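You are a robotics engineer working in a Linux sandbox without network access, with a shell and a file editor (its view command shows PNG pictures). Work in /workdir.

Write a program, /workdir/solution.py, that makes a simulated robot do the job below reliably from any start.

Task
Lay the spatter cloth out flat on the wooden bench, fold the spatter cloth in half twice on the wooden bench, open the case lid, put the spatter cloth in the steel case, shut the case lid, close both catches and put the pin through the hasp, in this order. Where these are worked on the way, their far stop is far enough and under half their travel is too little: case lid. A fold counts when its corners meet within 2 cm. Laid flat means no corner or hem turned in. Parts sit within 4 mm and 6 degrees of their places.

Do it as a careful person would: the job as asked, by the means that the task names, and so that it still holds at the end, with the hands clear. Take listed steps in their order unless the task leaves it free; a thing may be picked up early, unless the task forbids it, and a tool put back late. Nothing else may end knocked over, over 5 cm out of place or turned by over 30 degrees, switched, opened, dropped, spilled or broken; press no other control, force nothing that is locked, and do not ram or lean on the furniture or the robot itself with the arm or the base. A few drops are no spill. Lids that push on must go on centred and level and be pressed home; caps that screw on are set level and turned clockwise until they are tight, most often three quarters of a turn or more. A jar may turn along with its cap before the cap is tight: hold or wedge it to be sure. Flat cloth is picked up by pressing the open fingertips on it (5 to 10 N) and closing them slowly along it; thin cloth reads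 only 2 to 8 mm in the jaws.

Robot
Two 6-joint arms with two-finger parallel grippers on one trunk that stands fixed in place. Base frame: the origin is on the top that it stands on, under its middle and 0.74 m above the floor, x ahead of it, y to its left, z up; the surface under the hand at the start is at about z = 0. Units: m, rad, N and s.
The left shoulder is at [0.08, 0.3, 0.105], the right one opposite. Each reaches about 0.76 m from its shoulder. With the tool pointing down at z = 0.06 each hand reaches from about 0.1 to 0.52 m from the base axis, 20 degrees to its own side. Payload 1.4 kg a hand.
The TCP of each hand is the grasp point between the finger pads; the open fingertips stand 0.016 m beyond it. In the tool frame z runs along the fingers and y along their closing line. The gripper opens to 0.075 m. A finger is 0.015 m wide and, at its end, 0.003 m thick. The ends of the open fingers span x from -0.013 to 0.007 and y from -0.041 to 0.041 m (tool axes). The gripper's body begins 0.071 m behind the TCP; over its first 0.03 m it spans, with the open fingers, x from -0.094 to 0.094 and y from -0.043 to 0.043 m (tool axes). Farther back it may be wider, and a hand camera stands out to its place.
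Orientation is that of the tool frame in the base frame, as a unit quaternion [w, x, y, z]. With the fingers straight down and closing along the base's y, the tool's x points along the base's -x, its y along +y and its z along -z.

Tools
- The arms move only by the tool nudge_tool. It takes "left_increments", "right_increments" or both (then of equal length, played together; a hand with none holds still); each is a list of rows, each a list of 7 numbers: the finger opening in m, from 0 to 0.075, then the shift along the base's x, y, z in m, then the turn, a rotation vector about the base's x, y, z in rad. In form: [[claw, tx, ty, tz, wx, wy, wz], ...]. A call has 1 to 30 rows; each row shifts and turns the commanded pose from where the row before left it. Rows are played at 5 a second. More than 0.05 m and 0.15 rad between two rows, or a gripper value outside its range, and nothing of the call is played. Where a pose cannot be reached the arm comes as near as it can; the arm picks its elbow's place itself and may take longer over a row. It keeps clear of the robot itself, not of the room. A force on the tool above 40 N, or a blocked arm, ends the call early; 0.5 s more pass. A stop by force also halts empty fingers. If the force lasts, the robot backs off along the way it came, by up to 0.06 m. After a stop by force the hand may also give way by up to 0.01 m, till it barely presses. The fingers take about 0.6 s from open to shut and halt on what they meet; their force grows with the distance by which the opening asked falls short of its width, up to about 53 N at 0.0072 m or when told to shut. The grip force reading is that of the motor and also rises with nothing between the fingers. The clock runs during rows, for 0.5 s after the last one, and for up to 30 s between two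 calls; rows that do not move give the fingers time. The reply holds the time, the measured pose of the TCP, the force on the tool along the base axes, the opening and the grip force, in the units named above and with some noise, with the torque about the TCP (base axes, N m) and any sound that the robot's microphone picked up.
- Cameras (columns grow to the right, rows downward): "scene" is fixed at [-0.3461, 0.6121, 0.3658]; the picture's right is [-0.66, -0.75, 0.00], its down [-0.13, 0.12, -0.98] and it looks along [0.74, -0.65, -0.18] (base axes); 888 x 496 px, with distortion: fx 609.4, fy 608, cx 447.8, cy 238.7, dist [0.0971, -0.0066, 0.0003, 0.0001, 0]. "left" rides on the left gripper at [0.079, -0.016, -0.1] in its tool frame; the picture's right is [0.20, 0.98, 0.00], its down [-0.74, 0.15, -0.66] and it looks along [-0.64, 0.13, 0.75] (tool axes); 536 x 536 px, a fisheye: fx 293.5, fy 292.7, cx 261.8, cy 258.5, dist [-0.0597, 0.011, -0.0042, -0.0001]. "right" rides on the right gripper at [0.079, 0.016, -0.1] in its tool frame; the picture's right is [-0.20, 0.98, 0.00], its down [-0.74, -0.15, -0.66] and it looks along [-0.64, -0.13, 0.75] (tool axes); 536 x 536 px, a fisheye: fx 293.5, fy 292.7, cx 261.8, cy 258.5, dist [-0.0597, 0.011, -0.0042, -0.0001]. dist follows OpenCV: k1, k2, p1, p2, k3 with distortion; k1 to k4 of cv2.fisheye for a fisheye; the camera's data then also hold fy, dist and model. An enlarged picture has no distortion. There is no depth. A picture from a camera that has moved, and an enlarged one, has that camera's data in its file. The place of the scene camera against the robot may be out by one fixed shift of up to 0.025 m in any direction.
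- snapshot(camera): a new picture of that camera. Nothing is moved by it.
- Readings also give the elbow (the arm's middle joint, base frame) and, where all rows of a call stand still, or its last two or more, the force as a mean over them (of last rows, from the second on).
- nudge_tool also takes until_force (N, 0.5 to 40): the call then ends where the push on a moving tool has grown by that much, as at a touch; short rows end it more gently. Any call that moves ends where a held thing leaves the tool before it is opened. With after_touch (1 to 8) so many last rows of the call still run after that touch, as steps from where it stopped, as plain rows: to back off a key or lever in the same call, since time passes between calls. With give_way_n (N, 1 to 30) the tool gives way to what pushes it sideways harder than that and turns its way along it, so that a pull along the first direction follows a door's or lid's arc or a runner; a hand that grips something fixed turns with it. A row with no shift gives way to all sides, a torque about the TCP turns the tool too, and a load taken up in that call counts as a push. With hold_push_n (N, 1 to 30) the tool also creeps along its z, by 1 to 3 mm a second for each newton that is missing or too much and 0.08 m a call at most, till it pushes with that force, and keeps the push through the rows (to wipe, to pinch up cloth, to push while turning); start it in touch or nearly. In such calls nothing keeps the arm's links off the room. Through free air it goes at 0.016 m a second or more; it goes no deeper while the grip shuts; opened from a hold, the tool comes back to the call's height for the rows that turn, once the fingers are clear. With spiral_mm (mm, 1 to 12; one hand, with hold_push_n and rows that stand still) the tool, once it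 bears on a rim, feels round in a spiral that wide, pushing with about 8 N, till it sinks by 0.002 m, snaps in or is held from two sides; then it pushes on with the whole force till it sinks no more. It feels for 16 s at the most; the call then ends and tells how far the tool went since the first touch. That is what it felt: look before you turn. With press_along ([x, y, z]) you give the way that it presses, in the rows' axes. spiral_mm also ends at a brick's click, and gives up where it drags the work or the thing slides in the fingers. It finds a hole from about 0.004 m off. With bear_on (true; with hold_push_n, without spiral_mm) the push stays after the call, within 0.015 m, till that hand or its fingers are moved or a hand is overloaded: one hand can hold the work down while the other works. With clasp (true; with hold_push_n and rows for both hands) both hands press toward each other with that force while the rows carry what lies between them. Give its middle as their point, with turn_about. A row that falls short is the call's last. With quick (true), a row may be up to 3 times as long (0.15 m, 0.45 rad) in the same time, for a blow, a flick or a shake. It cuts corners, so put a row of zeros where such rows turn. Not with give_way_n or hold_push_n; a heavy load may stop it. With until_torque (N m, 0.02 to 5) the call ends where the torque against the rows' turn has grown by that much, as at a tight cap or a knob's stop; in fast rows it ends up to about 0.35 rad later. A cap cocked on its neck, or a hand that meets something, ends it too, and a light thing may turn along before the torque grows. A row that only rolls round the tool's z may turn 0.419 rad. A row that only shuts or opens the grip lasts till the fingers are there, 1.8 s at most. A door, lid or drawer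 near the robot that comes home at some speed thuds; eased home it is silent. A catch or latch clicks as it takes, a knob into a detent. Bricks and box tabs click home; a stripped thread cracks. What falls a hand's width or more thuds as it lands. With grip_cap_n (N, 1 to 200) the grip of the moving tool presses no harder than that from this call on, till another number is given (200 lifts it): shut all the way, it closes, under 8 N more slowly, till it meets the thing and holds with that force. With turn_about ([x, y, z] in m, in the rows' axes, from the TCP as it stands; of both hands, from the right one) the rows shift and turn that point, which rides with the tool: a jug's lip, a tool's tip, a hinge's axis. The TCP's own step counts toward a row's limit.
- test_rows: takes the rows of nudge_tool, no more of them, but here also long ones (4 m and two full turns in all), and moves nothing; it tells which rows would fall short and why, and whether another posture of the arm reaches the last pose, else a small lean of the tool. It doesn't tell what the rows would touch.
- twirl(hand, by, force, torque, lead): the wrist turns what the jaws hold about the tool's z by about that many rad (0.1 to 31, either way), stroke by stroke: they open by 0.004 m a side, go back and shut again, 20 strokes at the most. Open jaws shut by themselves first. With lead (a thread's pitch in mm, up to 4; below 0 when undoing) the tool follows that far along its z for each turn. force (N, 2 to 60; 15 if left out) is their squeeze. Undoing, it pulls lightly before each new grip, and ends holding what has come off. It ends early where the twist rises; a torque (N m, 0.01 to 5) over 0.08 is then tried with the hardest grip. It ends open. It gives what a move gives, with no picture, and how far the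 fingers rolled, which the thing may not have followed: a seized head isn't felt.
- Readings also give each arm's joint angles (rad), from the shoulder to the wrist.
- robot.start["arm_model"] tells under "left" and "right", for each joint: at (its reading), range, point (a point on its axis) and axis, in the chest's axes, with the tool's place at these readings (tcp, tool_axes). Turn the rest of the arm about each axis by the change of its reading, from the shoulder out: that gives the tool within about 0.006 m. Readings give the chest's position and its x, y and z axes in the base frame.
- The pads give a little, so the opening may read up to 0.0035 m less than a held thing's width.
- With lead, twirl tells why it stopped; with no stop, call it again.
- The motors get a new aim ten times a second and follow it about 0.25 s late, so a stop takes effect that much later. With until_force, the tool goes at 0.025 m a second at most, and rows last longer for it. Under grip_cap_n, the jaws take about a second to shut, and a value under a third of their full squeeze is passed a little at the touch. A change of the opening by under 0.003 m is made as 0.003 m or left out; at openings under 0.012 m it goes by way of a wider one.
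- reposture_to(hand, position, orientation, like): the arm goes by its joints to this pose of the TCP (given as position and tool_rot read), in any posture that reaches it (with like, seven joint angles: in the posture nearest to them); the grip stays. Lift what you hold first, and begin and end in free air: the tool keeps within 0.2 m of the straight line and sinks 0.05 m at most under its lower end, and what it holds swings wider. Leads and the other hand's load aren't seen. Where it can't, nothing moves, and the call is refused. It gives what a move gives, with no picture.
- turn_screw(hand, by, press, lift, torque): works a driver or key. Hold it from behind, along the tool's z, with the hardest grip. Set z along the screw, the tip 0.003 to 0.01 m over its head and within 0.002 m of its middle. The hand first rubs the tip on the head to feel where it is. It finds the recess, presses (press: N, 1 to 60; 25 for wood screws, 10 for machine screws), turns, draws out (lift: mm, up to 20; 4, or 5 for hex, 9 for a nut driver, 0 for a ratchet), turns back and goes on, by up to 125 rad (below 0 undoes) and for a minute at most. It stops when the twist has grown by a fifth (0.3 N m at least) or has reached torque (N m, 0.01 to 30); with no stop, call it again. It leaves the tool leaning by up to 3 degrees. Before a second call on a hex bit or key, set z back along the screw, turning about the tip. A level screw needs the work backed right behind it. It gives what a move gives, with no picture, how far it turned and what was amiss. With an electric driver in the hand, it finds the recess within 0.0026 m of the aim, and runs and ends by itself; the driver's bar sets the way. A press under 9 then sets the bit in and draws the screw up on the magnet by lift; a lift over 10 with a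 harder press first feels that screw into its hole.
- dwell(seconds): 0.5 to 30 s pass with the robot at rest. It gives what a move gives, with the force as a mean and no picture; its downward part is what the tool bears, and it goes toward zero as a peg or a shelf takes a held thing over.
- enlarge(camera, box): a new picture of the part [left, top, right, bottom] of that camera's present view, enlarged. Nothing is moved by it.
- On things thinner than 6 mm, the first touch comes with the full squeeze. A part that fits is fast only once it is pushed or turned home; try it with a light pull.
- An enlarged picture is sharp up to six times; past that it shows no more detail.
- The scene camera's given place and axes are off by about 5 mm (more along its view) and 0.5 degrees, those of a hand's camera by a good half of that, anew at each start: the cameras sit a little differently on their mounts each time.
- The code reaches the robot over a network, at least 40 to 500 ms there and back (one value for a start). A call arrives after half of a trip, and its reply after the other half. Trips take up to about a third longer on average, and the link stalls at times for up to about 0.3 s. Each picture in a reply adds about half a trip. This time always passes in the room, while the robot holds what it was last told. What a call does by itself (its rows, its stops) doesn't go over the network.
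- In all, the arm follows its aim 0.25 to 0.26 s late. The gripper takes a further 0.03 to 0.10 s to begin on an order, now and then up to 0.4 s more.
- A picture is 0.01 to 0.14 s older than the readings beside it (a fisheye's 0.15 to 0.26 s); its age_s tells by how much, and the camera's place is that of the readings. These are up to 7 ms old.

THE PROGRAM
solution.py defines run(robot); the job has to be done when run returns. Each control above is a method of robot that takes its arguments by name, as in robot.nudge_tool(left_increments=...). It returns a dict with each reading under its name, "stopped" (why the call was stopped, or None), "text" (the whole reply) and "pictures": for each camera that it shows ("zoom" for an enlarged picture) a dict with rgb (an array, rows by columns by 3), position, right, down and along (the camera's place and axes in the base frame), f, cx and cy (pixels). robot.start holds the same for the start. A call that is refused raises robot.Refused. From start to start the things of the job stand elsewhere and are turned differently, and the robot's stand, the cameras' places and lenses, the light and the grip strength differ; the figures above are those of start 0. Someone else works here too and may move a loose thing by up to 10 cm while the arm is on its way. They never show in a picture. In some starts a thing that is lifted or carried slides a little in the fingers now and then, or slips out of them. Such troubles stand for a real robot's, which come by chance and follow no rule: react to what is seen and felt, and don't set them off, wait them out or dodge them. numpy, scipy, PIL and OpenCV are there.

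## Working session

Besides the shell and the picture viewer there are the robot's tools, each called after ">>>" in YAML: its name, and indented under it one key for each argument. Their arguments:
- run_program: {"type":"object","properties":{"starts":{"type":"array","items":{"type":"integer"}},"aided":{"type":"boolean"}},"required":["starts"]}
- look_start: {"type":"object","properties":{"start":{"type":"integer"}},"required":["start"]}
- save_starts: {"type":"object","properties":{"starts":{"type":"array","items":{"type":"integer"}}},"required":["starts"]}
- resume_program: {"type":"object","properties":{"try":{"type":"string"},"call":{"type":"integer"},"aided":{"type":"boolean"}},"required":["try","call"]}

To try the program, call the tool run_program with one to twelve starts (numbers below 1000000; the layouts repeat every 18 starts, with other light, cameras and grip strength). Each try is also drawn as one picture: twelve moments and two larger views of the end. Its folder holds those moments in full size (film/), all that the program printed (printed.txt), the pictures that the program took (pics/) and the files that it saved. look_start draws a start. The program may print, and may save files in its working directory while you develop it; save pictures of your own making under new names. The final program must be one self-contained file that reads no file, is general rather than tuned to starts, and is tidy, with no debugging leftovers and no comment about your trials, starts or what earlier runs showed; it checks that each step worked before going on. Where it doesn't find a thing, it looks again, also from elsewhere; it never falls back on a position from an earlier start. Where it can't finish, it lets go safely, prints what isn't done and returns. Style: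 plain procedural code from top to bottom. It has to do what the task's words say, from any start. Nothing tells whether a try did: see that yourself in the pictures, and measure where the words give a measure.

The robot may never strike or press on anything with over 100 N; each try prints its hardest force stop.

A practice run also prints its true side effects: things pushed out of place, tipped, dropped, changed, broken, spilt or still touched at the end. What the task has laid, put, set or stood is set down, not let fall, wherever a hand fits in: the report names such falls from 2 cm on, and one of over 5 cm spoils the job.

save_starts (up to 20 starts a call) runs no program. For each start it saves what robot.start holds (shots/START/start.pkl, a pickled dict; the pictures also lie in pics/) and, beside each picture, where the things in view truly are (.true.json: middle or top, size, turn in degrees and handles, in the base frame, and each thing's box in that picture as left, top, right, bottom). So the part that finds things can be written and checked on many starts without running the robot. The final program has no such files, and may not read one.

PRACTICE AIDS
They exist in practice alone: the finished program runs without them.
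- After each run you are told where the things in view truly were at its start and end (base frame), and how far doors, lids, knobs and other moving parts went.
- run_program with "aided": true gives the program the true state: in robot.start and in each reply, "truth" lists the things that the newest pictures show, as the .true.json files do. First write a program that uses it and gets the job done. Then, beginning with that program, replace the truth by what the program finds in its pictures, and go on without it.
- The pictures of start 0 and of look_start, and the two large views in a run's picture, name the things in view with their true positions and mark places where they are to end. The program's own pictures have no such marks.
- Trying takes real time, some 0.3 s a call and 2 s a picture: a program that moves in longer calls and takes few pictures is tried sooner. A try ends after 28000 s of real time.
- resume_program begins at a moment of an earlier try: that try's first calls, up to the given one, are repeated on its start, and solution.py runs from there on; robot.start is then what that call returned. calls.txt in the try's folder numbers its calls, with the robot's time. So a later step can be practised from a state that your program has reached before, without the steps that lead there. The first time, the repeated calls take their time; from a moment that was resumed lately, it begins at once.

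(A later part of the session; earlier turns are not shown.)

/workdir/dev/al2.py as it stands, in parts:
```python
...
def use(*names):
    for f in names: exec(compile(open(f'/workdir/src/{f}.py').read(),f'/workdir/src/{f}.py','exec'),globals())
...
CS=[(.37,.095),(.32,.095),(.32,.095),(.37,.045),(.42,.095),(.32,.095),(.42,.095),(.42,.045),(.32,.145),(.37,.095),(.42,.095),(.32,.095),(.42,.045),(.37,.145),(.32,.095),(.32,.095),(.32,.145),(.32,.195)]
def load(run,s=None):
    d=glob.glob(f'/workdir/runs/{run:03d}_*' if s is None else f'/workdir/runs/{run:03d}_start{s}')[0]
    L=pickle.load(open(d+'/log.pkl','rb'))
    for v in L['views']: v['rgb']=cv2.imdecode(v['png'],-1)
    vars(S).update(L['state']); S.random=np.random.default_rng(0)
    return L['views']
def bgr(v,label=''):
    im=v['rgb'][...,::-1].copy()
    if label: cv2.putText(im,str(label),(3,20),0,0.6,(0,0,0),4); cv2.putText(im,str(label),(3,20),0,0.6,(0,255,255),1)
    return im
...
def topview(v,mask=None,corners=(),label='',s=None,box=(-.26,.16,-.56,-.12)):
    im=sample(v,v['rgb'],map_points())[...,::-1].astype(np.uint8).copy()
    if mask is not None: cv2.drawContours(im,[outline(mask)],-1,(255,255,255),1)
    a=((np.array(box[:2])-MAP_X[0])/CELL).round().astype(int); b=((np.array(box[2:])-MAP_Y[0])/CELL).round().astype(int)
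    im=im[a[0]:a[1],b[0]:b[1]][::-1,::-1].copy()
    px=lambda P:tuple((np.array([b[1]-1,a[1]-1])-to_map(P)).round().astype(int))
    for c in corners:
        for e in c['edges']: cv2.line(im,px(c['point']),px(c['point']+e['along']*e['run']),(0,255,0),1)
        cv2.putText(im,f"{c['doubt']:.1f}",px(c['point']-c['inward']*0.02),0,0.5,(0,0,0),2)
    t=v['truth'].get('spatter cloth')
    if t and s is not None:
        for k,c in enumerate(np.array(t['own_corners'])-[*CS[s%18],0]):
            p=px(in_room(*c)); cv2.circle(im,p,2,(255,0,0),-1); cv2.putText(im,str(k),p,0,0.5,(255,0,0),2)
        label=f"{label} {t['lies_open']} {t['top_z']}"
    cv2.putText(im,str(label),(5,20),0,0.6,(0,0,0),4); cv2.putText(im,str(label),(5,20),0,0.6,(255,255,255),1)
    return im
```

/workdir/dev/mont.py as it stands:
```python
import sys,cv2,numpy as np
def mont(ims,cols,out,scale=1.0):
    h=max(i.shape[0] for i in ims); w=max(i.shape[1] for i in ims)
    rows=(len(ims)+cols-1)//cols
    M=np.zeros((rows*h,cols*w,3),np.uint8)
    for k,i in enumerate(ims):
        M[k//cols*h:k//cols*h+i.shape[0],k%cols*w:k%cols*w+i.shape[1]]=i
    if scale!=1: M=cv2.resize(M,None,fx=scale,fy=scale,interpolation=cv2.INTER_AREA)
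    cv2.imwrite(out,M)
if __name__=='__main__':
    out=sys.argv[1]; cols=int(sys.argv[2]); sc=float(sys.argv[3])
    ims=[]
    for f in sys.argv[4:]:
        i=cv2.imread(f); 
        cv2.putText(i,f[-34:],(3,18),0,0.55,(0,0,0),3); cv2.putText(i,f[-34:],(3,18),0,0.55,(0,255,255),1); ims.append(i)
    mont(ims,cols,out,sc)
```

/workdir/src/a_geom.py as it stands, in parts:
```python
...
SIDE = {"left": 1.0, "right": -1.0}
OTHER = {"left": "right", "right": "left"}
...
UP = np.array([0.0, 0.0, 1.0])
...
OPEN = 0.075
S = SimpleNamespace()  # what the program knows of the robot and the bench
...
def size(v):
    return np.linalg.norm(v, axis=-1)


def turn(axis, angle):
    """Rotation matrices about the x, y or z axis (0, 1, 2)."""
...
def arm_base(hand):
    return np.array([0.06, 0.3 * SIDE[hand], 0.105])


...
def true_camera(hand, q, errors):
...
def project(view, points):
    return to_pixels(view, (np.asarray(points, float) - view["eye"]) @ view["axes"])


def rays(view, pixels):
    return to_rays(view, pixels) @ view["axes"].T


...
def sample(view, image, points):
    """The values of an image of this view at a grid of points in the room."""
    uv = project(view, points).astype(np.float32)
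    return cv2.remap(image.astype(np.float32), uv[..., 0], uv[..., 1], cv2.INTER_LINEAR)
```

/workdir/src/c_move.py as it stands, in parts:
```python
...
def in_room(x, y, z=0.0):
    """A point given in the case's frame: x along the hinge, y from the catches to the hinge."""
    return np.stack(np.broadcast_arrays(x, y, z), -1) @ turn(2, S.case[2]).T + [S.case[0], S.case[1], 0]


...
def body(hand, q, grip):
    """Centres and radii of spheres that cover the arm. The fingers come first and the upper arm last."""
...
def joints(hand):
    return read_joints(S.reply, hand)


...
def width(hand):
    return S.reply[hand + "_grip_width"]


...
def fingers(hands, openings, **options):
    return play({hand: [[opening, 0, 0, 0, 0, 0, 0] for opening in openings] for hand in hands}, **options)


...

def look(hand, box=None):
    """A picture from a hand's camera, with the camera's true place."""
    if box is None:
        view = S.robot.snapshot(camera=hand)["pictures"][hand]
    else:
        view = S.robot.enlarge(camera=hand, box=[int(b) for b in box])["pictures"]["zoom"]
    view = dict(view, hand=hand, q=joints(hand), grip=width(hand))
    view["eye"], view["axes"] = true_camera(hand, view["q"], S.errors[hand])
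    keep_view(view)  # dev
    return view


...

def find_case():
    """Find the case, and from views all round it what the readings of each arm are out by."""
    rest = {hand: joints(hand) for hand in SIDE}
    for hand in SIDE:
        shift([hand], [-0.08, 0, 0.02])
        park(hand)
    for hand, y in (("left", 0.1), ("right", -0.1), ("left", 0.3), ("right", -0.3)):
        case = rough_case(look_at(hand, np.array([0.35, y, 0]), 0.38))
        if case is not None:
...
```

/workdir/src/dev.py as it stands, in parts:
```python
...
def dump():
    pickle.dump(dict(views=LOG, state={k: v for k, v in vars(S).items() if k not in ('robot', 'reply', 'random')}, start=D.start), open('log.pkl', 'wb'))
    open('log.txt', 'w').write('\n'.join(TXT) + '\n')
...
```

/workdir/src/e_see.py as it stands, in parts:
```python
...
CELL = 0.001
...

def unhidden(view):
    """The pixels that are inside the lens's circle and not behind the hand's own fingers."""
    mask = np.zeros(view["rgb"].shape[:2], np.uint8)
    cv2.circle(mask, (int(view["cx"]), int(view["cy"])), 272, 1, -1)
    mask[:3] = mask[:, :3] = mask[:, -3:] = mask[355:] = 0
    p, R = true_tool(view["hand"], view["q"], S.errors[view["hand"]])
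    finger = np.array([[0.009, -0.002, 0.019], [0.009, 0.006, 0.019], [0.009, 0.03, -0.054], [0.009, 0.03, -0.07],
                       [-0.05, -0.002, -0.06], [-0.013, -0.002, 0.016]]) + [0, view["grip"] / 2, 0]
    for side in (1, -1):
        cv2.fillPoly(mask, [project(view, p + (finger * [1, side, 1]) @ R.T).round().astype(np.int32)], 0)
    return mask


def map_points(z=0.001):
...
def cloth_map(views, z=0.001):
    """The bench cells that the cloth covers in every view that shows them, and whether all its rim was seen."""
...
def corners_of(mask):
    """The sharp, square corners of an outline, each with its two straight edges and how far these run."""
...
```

```bash
cd /workdir && grep -E "\] (carry|take_c|turned|mid|again|not seen)" /tmp/log.txt | cut -d']' -f2- | cut -c1-150
```

```text
 take_corner right [0.077,-0.4942,0.001] edge 0 cost 0.08463 lean 0.05
 again [0.001,-0.0017,0.0] 0.6602
 carry right room 0.1334 clear 0.01951 jump 0.1336 z [0.4048,0.7039,-0.5837] y [-0.8109,-0.0188,-0.5849]
 carry right room 0.1367 clear 0.1232 jump 0.1666 z [0.1865,-0.1704,-0.9676] y [-0.9813,0.0144,-0.1917]
 take_corner left [-0.161,-0.2056,0.001] edge 0 cost 0.01225 lean 0.1
 again [-0.0,0.0006,0.0] 0.01275
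 carry left room 0.1514 clear 0.05431 jump 0.1785 z [0.2713,-0.3352,-0.9022] y [0.692,-0.5836,0.4249]
 carry right room 0.135 clear 0.1232 jump 0.1059 z [0.2964,-0.2271,-0.9277] y [-0.6851,0.6262,-0.3722]
 carry left room 0.1431 clear 0.01371 jump 0.07027 z [0.1092,-0.1679,-0.9797] y [0.6512,-0.7326,0.1982]
 carry right room 0.135 clear 0.005444 jump 0.1115 z [0.0353,-0.155,-0.9873] y [-0.7587,0.6389,-0.1274]
 carry right room 0.4199 clear 0.009521 jump 0.03475 z [0.1215,-0.1516,-0.9809] y [-0.7155,0.6716,-0.1924]
 take_corner right [-0.161,-0.206,0.001] edge 1 cost 0.1263 lean 0.3
 again [-0.001,0.001,0.0] 0.242
 turned 0.8004 -1.571 1.475
 carry left room 0.1422 clear 0.01379 jump 0.08176 z [0.4423,-0.6818,-0.5827] y [0.7962,-0.0005,0.605]
 carry right room 0.2083 clear 0.04908 jump 0.2384 z [0.573,-0.4158,-0.7063] y [-0.7396,0.1091,-0.6642]
 carry left room 0.1401 clear 0.04129 jump 0.06759 z [-0.0529,-0.0119,-0.9985] y [0.997,-0.057,-0.0521]
 carry right room 0.1329 clear 0.01127 jump 0.1138 z [-0.2231,0.0386,-0.974] y [-0.9748,-0.0164,0.2226]
 carry left room 0.1537 clear 0.05697 jump 0.03749 z [0.0052,-0.1277,-0.9918] y [0.9989,-0.0451,0.0111]
 carry right room 0.1262 clear 0.01199 jump 0.1132 z [0.0172,0.0124,-0.9998] y [-0.9992,0.0356,-0.0168]
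 mid right 0.08471 0.05
 mid left 0.04709 0.2
 carry left room 0.2978 clear 0.03413 jump 0.05113 z [0.1682,-0.4258,-0.8891] y [0.982,-0.0065,0.189]
 carry right room 0.356 clear 0.02459 jump 0.0747 z [0.2508,-0.0891,-0.9639] y [-0.968,-0.0297,-0.2491]
 carry left room 0.2728 clear 0.02779 jump 0.03793 z [0.2935,-0.0208,-0.9557] y [0.9542,-0.0539,0.2942]
 carry right room 0.3219 clear 0.01653 jump 0.06906 z [0.0632,-0.0159,-0.9979] y [-0.998,0.0061,-0.0633]
 carry left room 0.277 clear 0.0278 jump 0.05602 z [0.1539,-0.188,-0.97] y [0.9866,-0.024,0.1612]
 carry right room 0.3195 clear 0.01668 jump 0.05925 z [0.1074,-0.0752,-0.9914] y [-0.9941,-0.0199,-0.1062]
```

>>> run_program:
  starts: [1,9,7,17]
  aided: true

```text
start 1: the program ran to its end; ended at 100 s after 51 calls; force stops 0; side effects: spatter cloth is still touched; picture: runs/012_start1/film.png
truly, at the start (base frame, m): spatter cloth middle [0.239, -0.253, 0.018], its own corners [[0.292, -0.187, 0.001], [0.304, -0.342, 0.001], [0.251, -0.241, 0.054], [0.171, -0.159, 0.001]], 29% lying open; wooden bench top [0.245, 0.2, 0.0], turned 90.0 degrees; case lid middle [0.32, 0.088, 0.054], turned to -0.0 degrees (shut 0.0, open 102.0); steel case top [0.32, 0.095, 0.004], turned 0.0 degrees; locking pin middle [0.138, 0.087, 0.008], turned -28.0 degrees; bracket rib middle [0.385, 0.34, 0.041], turned -90.0 degrees; box leaflet middle [0.539, -0.31, 0.133], turned -90.0 degrees; clamp nut middle [0.295, 0.332, 0.022], turned -90.0 degrees; clamp strap middle [0.325, 0.39, 0.025], turned -90.0 degrees; clamp strap middle [0.325, 0.446, 0.025], turned -90.0 degrees; clamp nut middle [0.22, 0.332, 0.022], turned -90.0 degrees; heel pin middle [0.21, 0.39, 0.025], turned -90.0 degrees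; steel case middle [0.306, 0.083, 0.025], turned 0.0 degrees; tee weld sample middle [0.245, -0.465, 0.022], turned -90.0 degrees; heel pin middle [0.21, 0.446, 0.025], turned -90.0 degrees; far case catch middle [0.39, -0.053, 0.03], turned to 50.0 degrees (shut 0.0, open 50.0)
truly, at the end (base frame, m): spatter cloth middle [0.35, -0.246, 0.009], its own corners [[0.316, -0.245, 0.001], [0.406, -0.441, 0.001], [0.18, -0.234, 0.001], [0.414, -0.098, 0.031]], 56% lying open; wooden bench top [0.245, 0.2, 0.0], turned 90.0 degrees; case lid middle [0.32, 0.088, 0.054], turned to -0.0 degrees (shut 0.0, open 102.0); locking pin middle [0.138, 0.087, 0.008], turned -28.0 degrees; far case catch middle [0.39, -0.053, 0.03], turned to 50.0 degrees (shut 0.0, open 50.0); near case catch middle [0.25, -0.053, 0.03], turned to 50.0 degrees (shut 0.0, open 50.0); steel case middle [0.306, 0.083, 0.025], turned 0.0 degrees; box leaflet middle [0.539, -0.31, 0.133], turned -90.0 degrees; bracket rib middle [0.385, 0.34, 0.041], turned -90.0 degrees; clamp nut middle [0.295, 0.332, 0.022], turned -90.0 degrees
truly, parts that move: case lid turns from 0 (shut) to 102 (open) degrees: -0 at the start, -0 to -0 on the way, -0 at the end; far case catch turns from 0 (shut) to 50 (open) degrees: 50 at the start, 50 to 50 on the way, 50 at the end; near case catch turns from 0 (shut) to 50 (open) degrees: 50 at the start, 50 to 50 on the way, 50 at the end
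=0.3); need(take_corner('right',best(corners_of(mask),tip),(1,)))
                                                                     ~~~~^^^^^^^^^^^^^^^^^^^^^^
  File "solution.py", line 918, in best
    return min(good,key=lambda c:size(c['point']-k))
ValueError: min() iterable argument is empty

start 9: the program ran to its end; ended at 75 s after 38 calls; force stops 0; side effects: spatter cloth is still touched; picture: runs/012_start9/film.png
truly, at the start (base frame, m): spatter cloth middle [0.333, -0.223, 0.017], its own corners [[0.349, -0.159, 0.001], [0.426, -0.289, 0.001], [0.328, -0.169, 0.022], [0.223, -0.171, 0.001]], 27% lying open; wooden bench top [0.295, 0.2, 0.0], turned 90.0 degrees; case lid middle [0.37, 0.088, 0.054], turned to -0.0 degrees (shut 0.0, open 102.0); steel case top [0.37, 0.095, 0.004], turned 0.0 degrees; locking pin middle [0.316, -0.084, 0.008], turned -116.0 degrees; bracket rib middle [0.435, 0.34, 0.041], turned -90.0 degrees; clamp nut middle [0.345, 0.332, 0.022], turned -90.0 degrees; clamp strap middle [0.375, 0.39, 0.025], turned -90.0 degrees; clamp nut middle [0.27, 0.332, 0.022], turned -90.0 degrees; clamp strap middle [0.375, 0.446, 0.025], turned -90.0 degrees; heel pin middle [0.26, 0.39, 0.025], turned -90.0 degrees; box leaflet middle [0.589, -0.31, 0.133], turned -90.0 degrees; stop pin middle [0.2, 0.334, 0.035], turned -90.0 degrees; heel pin middle [0.26, 0.446, 0.025], turned -90.0 degrees; tee weld sample middle [0.295, -0.465, 0.022], turned -90.0 degrees; stop pin middle [0.2, 0.39, 0.035], turned -90.0 degrees
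truly, at the end (base frame, m): spatter cloth middle [0.351, -0.279, 0.044], its own corners [[0.435, -0.202, 0.001], [0.443, -0.331, 0.177], [0.375, -0.201, 0.001], [0.253, -0.189, 0.006]], 33% lying open; case lid middle [0.37, 0.088, 0.054], turned to -0.0 degrees (shut 0.0, open 102.0); box leaflet middle [0.589, -0.31, 0.133], turned -90.0 degrees; far case catch middle [0.44, -0.053, 0.03], turned to 50.0 degrees (shut 0.0, open 50.0); butt weld sample middle [0.21, -0.439, 0.018], turned -90.0 degrees; tee weld sample middle [0.295, -0.465, 0.022], turned -90.0 degrees; corner weld sample middle [0.295, -0.545, 0.022], turned -90.0 degrees; steel case middle [0.356, 0.083, 0.025], turned 0.0 degrees
truly, parts that move: case lid turns from 0 (shut) to 102 (open) degrees: -0 at the start, -0 to -0 on the way, -0 at the end; far case catch turns from 0 (shut) to 50 (open) degrees: 50 at the start, 50 to 50 on the way, 50 at the end; near case catch turns from 0 (shut) to 50 (open) degrees: 50 at the start, 50 to 50 on the way, 50 at the end
ution.py", line 935, in main
    need(take_corner('left',best(corners_of(mask),tail),(0,)))
    ~~~~^^^^^^^^^^^^^^^^^^^^^^^^^^^^^^^^^^^^^^^^^^^^^^^^^^^^^^
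  File "solution.py", line 920, in need
    if not ok: raise Failed('no hold')
               ^^^^^^^^^^^^^^^^^^^^^^^
<run_path>.Failed: no hold

start 7: the program ran to its end; ended at 47 s after 24 calls; force stops 0; side effects: spatter cloth is still touched; picture: runs/012_start7/film.png
truly, at the start (base frame, m): spatter cloth middle [0.381, -0.283, 0.021], its own corners [[0.446, -0.232, 0.002], [0.417, -0.383, 0.001], [0.398, -0.347, 0.066], [0.313, -0.163, 0.004]], 28% lying open; wooden bench top [0.345, 0.15, 0.0], turned 90.0 degrees; case lid middle [0.42, 0.038, 0.054], turned to -0.0 degrees (shut 0.0, open 102.0); steel case top [0.42, 0.045, 0.004], turned 0.0 degrees; locking pin middle [0.248, 0.154, 0.008], turned 152.0 degrees; clamp nut middle [0.395, 0.282, 0.022], turned -90.0 degrees; clamp strap middle [0.425, 0.34, 0.025], turned -90.0 degrees; bracket rib middle [0.485, 0.29, 0.041], turned -90.0 degrees; clamp nut middle [0.32, 0.282, 0.022], turned -90.0 degrees; heel pin middle [0.31, 0.34, 0.025], turned -90.0 degrees; clamp strap middle [0.425, 0.396, 0.025], turned -90.0 degrees; heel pin middle [0.31, 0.396, 0.025], turned -90.0 degrees; stop pin middle [0.25, 0.284, 0.035], turned -90.0 degrees; stop pin middle [0.25, 0.34, 0.035], turned -90.0 degrees; stop pin middle [0.25, 0.396, 0.035], turned -90.0 degrees; near case catch middle [0.35, -0.103, 0.03], turned to 50.0 degrees (shut 0.0, open 50.0)
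truly, at the end (base frame, m): spatter cloth middle [0.342, -0.303, 0.045], its own corners [[0.343, -0.36, 0.001], [0.425, -0.384, 0.191], [0.353, -0.321, 0.001], [0.292, -0.124, 0.001]], 38% lying open; case lid middle [0.42, 0.038, 0.054], turned to -0.0 degrees (shut 0.0, open 102.0); near case catch middle [0.35, -0.103, 0.03], turned to 50.0 degrees (shut 0.0, open 50.0); tee weld sample middle [0.345, -0.515, 0.022], turned -90.0 degrees; box leaflet middle [0.639, -0.36, 0.133], turned -90.0 degrees; far case catch middle [0.49, -0.103, 0.03], turned to 50.0 degrees (shut 0.0, open 50.0); butt weld sample middle [0.26, -0.489, 0.018], turned -90.0 degrees; steel case middle [0.406, 0.033, 0.025], turned 0.0 degrees; corner weld sample middle [0.345, -0.595, 0.022], turned -90.0 degrees; lap weld sample middle [0.26, -0.552, 0.018], turned -90.0 degrees; pipe weld sample middle [0.26, -0.618, 0.022], turned -90.0 degrees; stop pin middle [0.25, 0.284, 0.035], turned -90.0 degrees; clamp nut middle [0.32, 0.282, 0.022], turned -90.0 degrees
truly, parts that move: case lid turns from 0 (shut) to 102 (open) degrees: -0 at the start, -0 to -0 on the way, -0 at the end; near case catch turns from 0 (shut) to 50 (open) degrees: 50 at the start, 50 to 50 on the way, 50 at the end; far case catch turns from 0 (shut) to 50 (open) degrees: 50 at the start, 50 to 50 on the way, 50 at the end
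46, in travel
    if follow({hand: through([start, via, goal], 20)}, step=0.045, grip=grip):
       ~~~~~~^^^^^^^^^^^^^^^^^^^^^^^^^^^^^^^^^^^^^^^^^^^^^^^^^^^^^^^^^^^^^^^^
  File "solution.py", line 388, in follow
    raise Failed("a place is out of reach")
<run_path>.Failed: a place is out of reach

start 17: the program ran to its end; ended at 162 s after 83 calls; force stops 0; side effects: none; picture: runs/012_start17/film.png
truly, at the start (base frame, m): spatter cloth middle [0.3, -0.147, 0.019], its own corners [[0.337, -0.094, 0.001], [0.374, -0.229, 0.001], [0.361, -0.15, 0.062], [0.203, -0.057, 0.001]], 27% lying open; wooden bench top [0.245, 0.3, 0.0], turned 90.0 degrees; case lid middle [0.32, 0.188, 0.054], turned to -0.0 degrees (shut 0.0, open 102.0); steel case top [0.32, 0.195, 0.004], turned 0.0 degrees; locking pin middle [0.078, 0.104, 0.008], turned -110.0 degrees; bracket rib middle [0.385, 0.44, 0.041], turned -90.0 degrees; box leaflet middle [0.539, -0.21, 0.133], turned -90.0 degrees; steel case middle [0.306, 0.183, 0.025], turned 0.0 degrees; clamp nut middle [0.295, 0.432, 0.022], turned -90.0 degrees; tee weld sample middle [0.245, -0.365, 0.022], turned -90.0 degrees; clamp strap middle [0.325, 0.49, 0.025], turned -90.0 degrees; corner weld sample middle [0.245, -0.445, 0.022], turned -90.0 degrees; clamp nut middle [0.22, 0.432, 0.022], turned -90.0 degrees; far case catch middle [0.39, 0.047, 0.03], turned to 50.0 degrees (shut 0.0, open 50.0); butt weld sample middle [0.16, -0.339, 0.018], turned -90.0 degrees; clamp strap middle [0.325, 0.546, 0.025], turned -90.0 degrees
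truly, at the end (base frame, m): spatter cloth middle [0.235, -0.114, 0.005], its own corners [[0.307, 0.045, 0.035], [0.419, -0.197, 0.006], [0.134, -0.307, 0.001], [0.225, -0.039, 0.001]], 77% lying open; wooden bench top [0.245, 0.3, 0.0], turned 90.0 degrees; case lid middle [0.32, 0.188, 0.054], turned to -0.0 degrees (shut 0.0, open 102.0); locking pin middle [0.078, 0.104, 0.008], turned -110.0 degrees; clamp nut middle [0.295, 0.432, 0.022], turned -90.0 degrees; clamp nut middle [0.22, 0.432, 0.022], turned -90.0 degrees; stop pin middle [0.15, 0.434, 0.035], turned -90.0 degrees; steel case middle [0.306, 0.184, 0.025], turned 0.0 degrees; bracket rib middle [0.385, 0.44, 0.041], turned -90.0 degrees; heel pin middle [0.21, 0.49, 0.025], turned -90.0 degrees; clamp strap middle [0.325, 0.49, 0.025], turned -90.0 degrees; butt weld sample middle [0.16, -0.339, 0.018], turned -90.0 degrees; stop pin middle [0.15, 0.49, 0.035], turned -90.0 degrees; tee weld sample middle [0.245, -0.365, 0.022], turned -90.0 degrees; heel pin middle [0.21, 0.546, 0.025], turned -90.0 degrees; clamp strap middle [0.325, 0.546, 0.025], turned -90.0 degrees
truly, parts that move: case lid turns from 0 (shut) to 102 (open) degrees: -0 at the start, -0 to -0 on the way, -0 at the end; far case catch turns from 0 (shut) to 50 (open) degrees: 50 at the start, 50 to 50 on the way, 50 at the end; near case catch turns from 0 (shut) to 50 (open) degrees: 50 at the start, 50 to 50 on the way, 50 at the end
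```

```bash
cd /workdir; for s in 1 9 7 17; do echo == $s; grep -E "\] (take_c|pinched|not seen|span|  corner|turned|again)|stopped" runs/012_start$s/log.txt | cut -d']' -f2- | cut -c1-130 | awk '/^ span/{printf "%s:%s ",$2,$4; next}{print}' | tail -12; done; cat > /tmp/v.py <<'E'
exec(open('/workdir/dev/al2.py').read()); use('b_calib','c_move','d_hold','e_see')
ims=[]
def pick(s,ks):
    V=load(12,s); print(s,[(k,v['where'][-1][:5]) for k,v in enumerate(V)])
    for k in ks: ims.append(bgr(V[k],f'{s}:{k}')[:496,-536:] if V[k].get('hand') else bgr(V[k],f'{s}:{k}')[:496,200:736])
pick(1,[6,7,-2,-1]); pick(9,[-4,-3,-2,-1]); pick(17,[6,7,11,12,13,14,15,16,17,18,-2,-1])
mont(ims,5,'/tmp/a.png',0.6)
E
python /tmp/v.py
```

```text
== 1
 take_corner right [-0.0177,-0.439,0.001] edge 1 cost 0.002601 lean 0
 again [-0.0001,-0.0021,0.0] 0.4389
 pinched right 0.0016
   corner [-0.127,-0.325,0.001] doubt 2.546 runs [0.074,0.074] true 3 0.09996
   corner [0.12,-0.407,0.001] doubt 1.274 runs [0.104,0.104] true 0 0.1285
   corner [0.09,-0.303,0.001] doubt 2.307 runs [0.049,0.026] true 0 0.07116
   corner [-0.068,-0.246,0.001] doubt 1.048 runs [0.074,0.104] true 3 0.002279
 take_corner left [-0.0676,-0.246,0.001] edge 0 cost 0.3307 lean 0.1
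 again [-0.0016,0.0015,0.0] 1.045
 pinched left 0.0025
   corner [0.111,-0.408,0.001] doubt 2.142 runs [0.104,0.234] true 1 0.13
   corner [0.173,-0.275,0.001] doubt 2.057 runs [0.049,0.034] true 3 0.1179
== 9
   corner [-0.017,-0.254,0.001] doubt 3.617 runs [0.026,0.034] true 0 0.003682
   corner [-0.15,-0.268,0.001] doubt 1.543 runs [0.049,0.074] true 3 0.003731
 take_corner right [0.0534,-0.3863,0.001] edge 1 cost 0.003271 lean 0.05
 again [-0.0045,-0.002,0.0] 0.6248
 pinched right 0.0025
   corner [-0.166,-0.324,0.001] doubt 0.9356 runs [0.034,0.049] true 3 0.07704
   corner [0.113,-0.413,0.001] doubt 2.48 runs [0.104,0.134] true 0 0.1259
   corner [0.052,-0.298,0.001] doubt 1.818 runs [0.034,0.049] true 0 0.005579
   corner [-0.11,-0.279,0.001] doubt 2.38 runs [0.049,0.026] true 3 0.005848
 take_corner left [-0.1102,-0.2788,0.001] edge 0 cost 2.504 lean 0.55
 again [-0.0009,0.0021,0.0] 1.981
 pinched left 0
== 7
   corner [-0.083,-0.413,0.001] doubt 1.72 runs [0.034,0.049] true 1 0.08143
   corner [-0.001,-0.43,0.001] doubt 0.9327 runs [0.104,0.049] true 1 0.002659
   corner [0.079,-0.315,0.001] doubt 2.217 runs [0.026,0.026] true 0 0.06509
   corner [-0.106,-0.208,0.001] doubt 1.39 runs [0.034,0.074] true 3 0.003286
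 take_corner right [-0.0014,-0.4301,0.001] edge 1 cost 0.009547 lean 0.05
 again [-0.0011,0.002,0.0] 1.93
 pinched right 0.0027
   corner [-0.134,-0.171,0.001] doubt 1.229 runs [0.104,0.134] true 3 0.005907
 take_corner left [-0.1337,-0.1707,0.001] edge 0 cost 2.786 lean 0.3
== 17
 take_corner left [-0.0796,-0.2428,0.001] edge 0 cost 0.2221 lean 0.4
 again [0.0015,-0.0066,0.0] 1.767
 pinched left 0.0026
   corner [-0.134,-0.355,0.001] doubt 0.5797 runs [0.134,0.134] true 2 0.004481
   corner [0.112,-0.504,0.001] doubt 2.066 runs [0.049,0.074] true 1 0.006979
   corner [0.165,-0.173,0.001] doubt 1.263 runs [0.034,0.074] true 0 0.08979
   corner [0.046,-0.151,0.001] doubt 1.603 runs [0.074,0.034] true 3 0.004649
 take_corner right [-0.1338,-0.3552,0.001] edge 1 cost 0.000475 lean 0
 again [-0.0034,-0.003,0.0] 0.4787
 pinched right 0.0022
 turned 0.3465 0.669 0.8559
0.2511:1.304 0.2605:1.149 0.2681:1.151 0.2759:1.152 0.2822:2.104 0.2879:2.61 1 [(0, 'look_'), (1, 'look_'), (2, 'take_'), (3, 'pinch'), (4, 'pinch'), (5, 'main'), (6, 'look_'), (7, 'take_'), (8, 'pinch'), (9, 'pinch'), (10, 'lay_t'), (11, 'look_'), (12, 'look_'), (13, 'look_'), (14, 'look_')]
9 [(0, 'look_'), (1, 'look_'), (2, 'take_'), (3, 'pinch'), (4, 'pinch'), (5, 'main'), (6, 'look_'), (7, 'take_'), (8, 'pinch'), (9, 'pinch')]
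17 [(0, 'look_'), (1, 'look_'), (2, 'take_'), (3, 'pinch'), (4, 'pinch'), (5, 'main'), (6, 'look_'), (7, 'take_'), (8, 'pinch'), (9, 'pinch'), (10, 'lay_t'), (11, 'look_'), (12, 'look_'), (13, 'look_'), (14, 'look_'), (15, 'take_'), (16, 'pinch'), (17, 'pinch'), (18, 'lay_s'), (19, 'lay_s'), (20, 'lay_s'), (21, 'lay_s'), (22, 'lay_s'), (23, 'look_'), (24, 'look_')]
```

View /tmp/a.png

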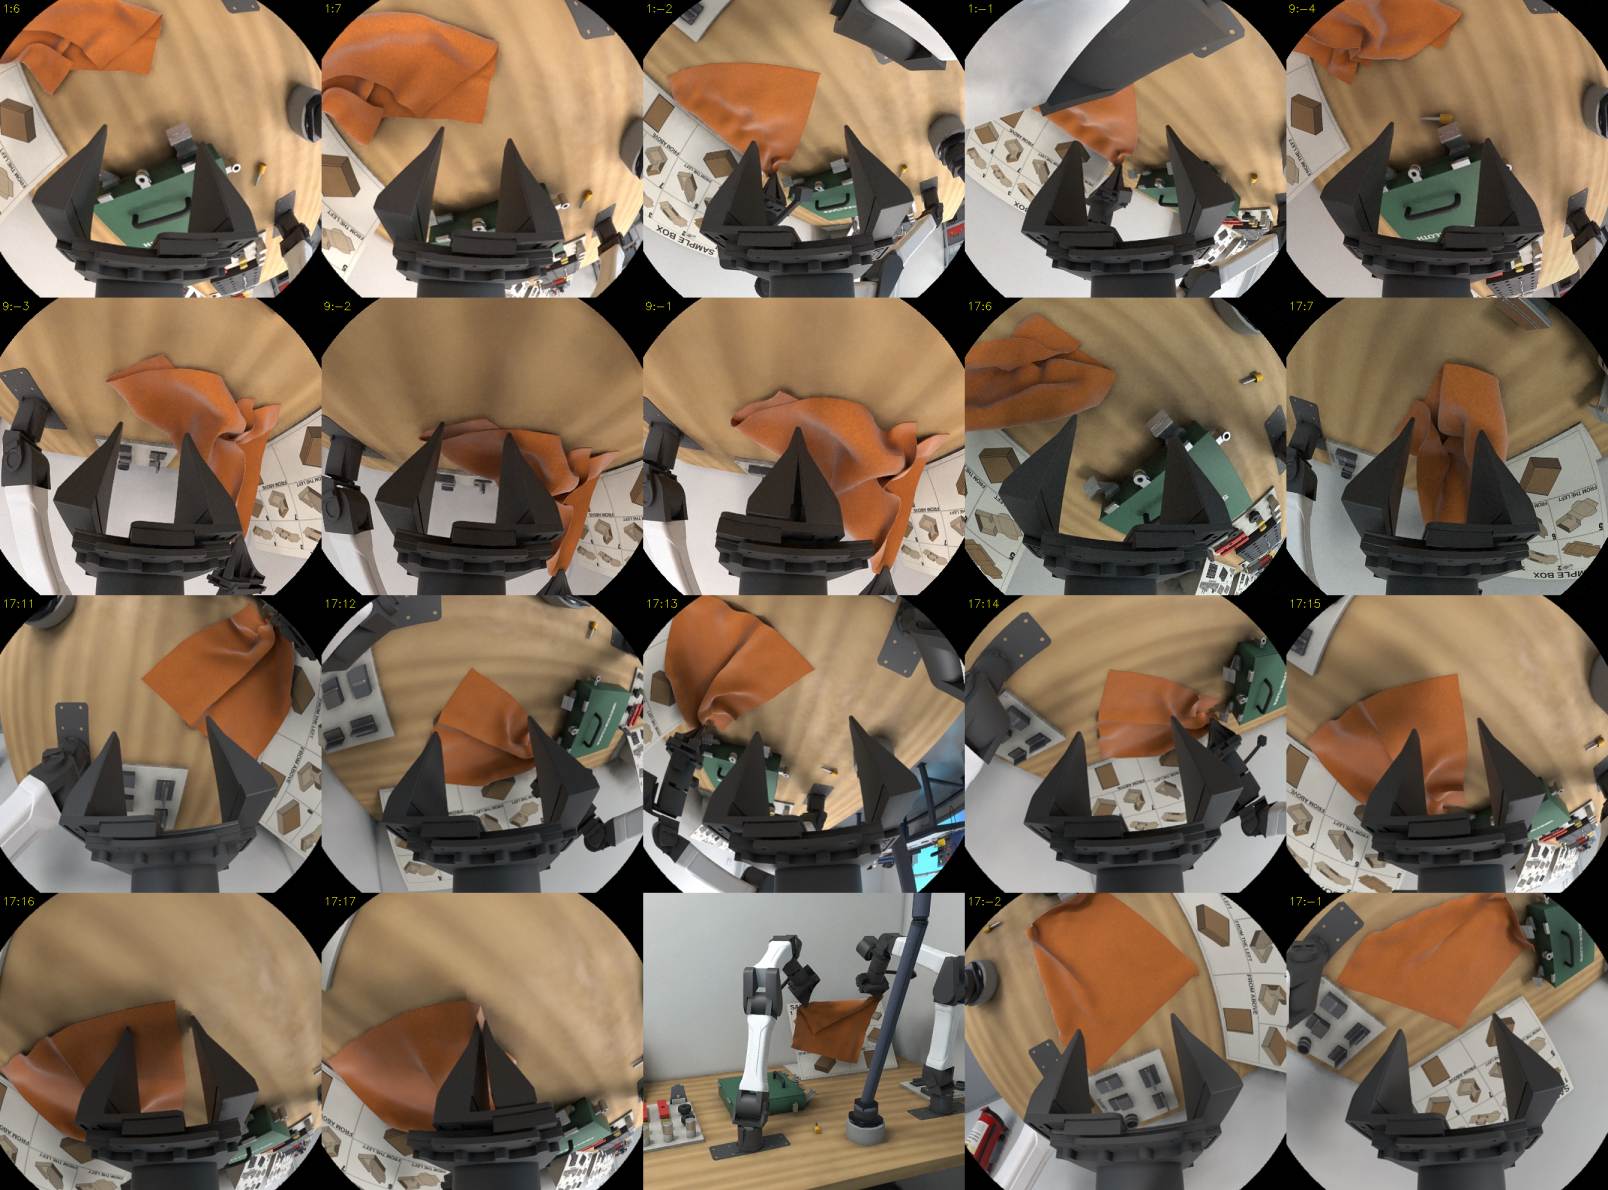

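```bash
cd /workdir && python - <<'E'
s=open('src/c_move.py').read()
s=s.replace('''    view = dict(view, hand=hand, q=joints(hand), grip=width(hand))
''','''    view = dict(view, hand=hand, q=joints(hand), grip=width(hand), arms=arms_in_sight(hand, joints(hand)))
''')
s=s.replace('''def look(hand, box=None):''','''def arms_in_sight(hand, q):
    """The spheres that can hide something from this hand's camera: its own arm above the wrist, and the other arm."""
    (own, own_radii), (theirs, their_radii) = body(hand, q, OPEN), body(OTHER[hand], joints(OTHER[hand]), OPEN)
    fixed = np.r_[theirs, [arm_base(h) - 0.05 * UP for h in SIDE]]
    fixed = np.broadcast_to(fixed, own.shape[:-2] + fixed.shape)
    return np.concatenate([own[..., -8:, :], fixed], -2), np.r_[own_radii[-8:], their_radii, 0.05, 0.05] + 0.008


def look(hand, box=None):''')
open('src/c_move.py','w').write(s)
s=open('src/e_see.py').read()
s=s.replace('''        cv2.fillPoly(mask, [project(view, p + (finger * [1, side, 1]) @ R.T).round().astype(np.int32)], 0)
    return mask''','''        cv2.fillPoly(mask, [project(view, p + (finger * [1, side, 1]) @ R.T).round().astype(np.int32)], 0)
    small = rays(view, np.mgrid[0:mask.shape[0]:4, 0:mask.shape[1]:4][::-1].transpose(1, 2, 0) + 1.5)
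    hidden = behind_arms(view["eye"], small.reshape(-1, 3), *view["arms"]).reshape(small.shape[:2])
    return mask * ~cv2.resize(hidden.astype(np.uint8), mask.shape[::-1], interpolation=cv2.INTER_NEAREST).astype(bool)''')
s=s.replace('''def unhidden(view):
    """The pixels that are inside the lens's circle and not behind the hand's own fingers."""''','''def behind_arms(eye, directions, centres, radii):
    centres = centres - eye[..., None, :]
    grazing = np.sqrt(np.maximum((centres ** 2).sum(-1) - radii ** 2, 0))
    return (directions @ np.swapaxes(centres, -1, -2) > grazing[..., None, :]).any(-1)


def unhidden(view):
    """The pixels that are inside the lens's circle and not behind the fingers or an arm."""''')
s+='''

def roughness(view, points):
    """How strongly the cloth's shading breaks at a grid of points 1 mm apart: hems and creases stand out."""
    shade = np.log(sample(view, view["rgb"].sum(-1, dtype=np.float32), points) + 10)
    return abs(cv2.GaussianBlur(shade, (0, 0), 1.2) - cv2.GaussianBlur(shade, (0, 0), 3))


def corners_in(view):
    """The corners that one view shows clear of anything that hides the cloth, with how rough each is."""
    mask, found = cloth_map([view])[0], []
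    for corner in [] if mask is None else corners_of(mask):
        a, b = (edge["along"] for edge in corner["edges"])
        steps = np.arange(-0.006, 0.06, CELL)
        patch = corner["point"] + steps[:, None, None] * a + steps[:, None] * b
        seen = sample(view, unhidden(view), patch) > 0.99
        if seen[:25, :25].all():
            inner = roughness(view, patch[10:, 10:])[3:-5, 3:-5][seen[13:-5, 13:-5]]
            found.append(dict(corner, rough=np.percentile(inner, 97)))
    return found
'''
open('src/e_see.py','w').write(s)
E
cat > /tmp/v.py <<'E'
exec(open('/workdir/dev/al2.py').read()); use('b_calib','c_move','d_hold','e_see')
rec=[]
for run,ss in ((8,(0,1,2,3,4,7,8,9,10,12,13,17)),(11,(1,9,3,8)),(12,(1,9,7,17))):
  for s in ss:
    V=load(run,s)
    for k,v in enumerate(V):
        if not v.get('hand') or 'spatter cloth' not in v['truth'] or 'find_case' in v['where'] or v['where'][-1] not in ('look_at','take_corner'): continue
        if 'arms' not in v: c,r=body(v['hand'],v['q'],OPEN); v['arms']=(c[-8:],r[-8:]+.008)
        v['eye'],v['axes']=true_camera(v['hand'],v['q'],S.errors[v['hand']])
        t=in_room(*(np.array(v['truth']['spatter cloth']['own_corners'])-[*CS[s],0]).T)
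        for c in corners_in(v):
            a,b=(e['along'] for e in c['edges']); st=np.arange(-0.012,0.07,CELL); a=turn(2,-np.pi/4)@c['inward']; b=turn(2,np.pi/4)@c['inward']
            im=sample(v,v['rgb'],c['point']+st[:,None,None]*a+st[:,None]*b)[...,::-1].astype(np.uint8).copy()
            rec.append((size(t-c['point']).min(),c['doubt'],c['rough'],im,run,s,k))
pickle.dump(rec,open('/tmp/rec.pkl','wb')); print(len(rec))
rec=[r for r in rec if r[1]<2.2]; rec.sort(key=lambda r:r[2]); ims=[]
for r in rec:
    im=r[3]; cv2.putText(im,f'{r[2]*1000:.0f} {r[1]:.1f}',(0,10),0,0.38,(255,255,255) if r[0]<.008 else (255,0,0),1); ims.append(im)
print(len(ims)); mont(ims,16,'/tmp/a.png')
E
python /tmp/v.py
```

```text
443
293
```

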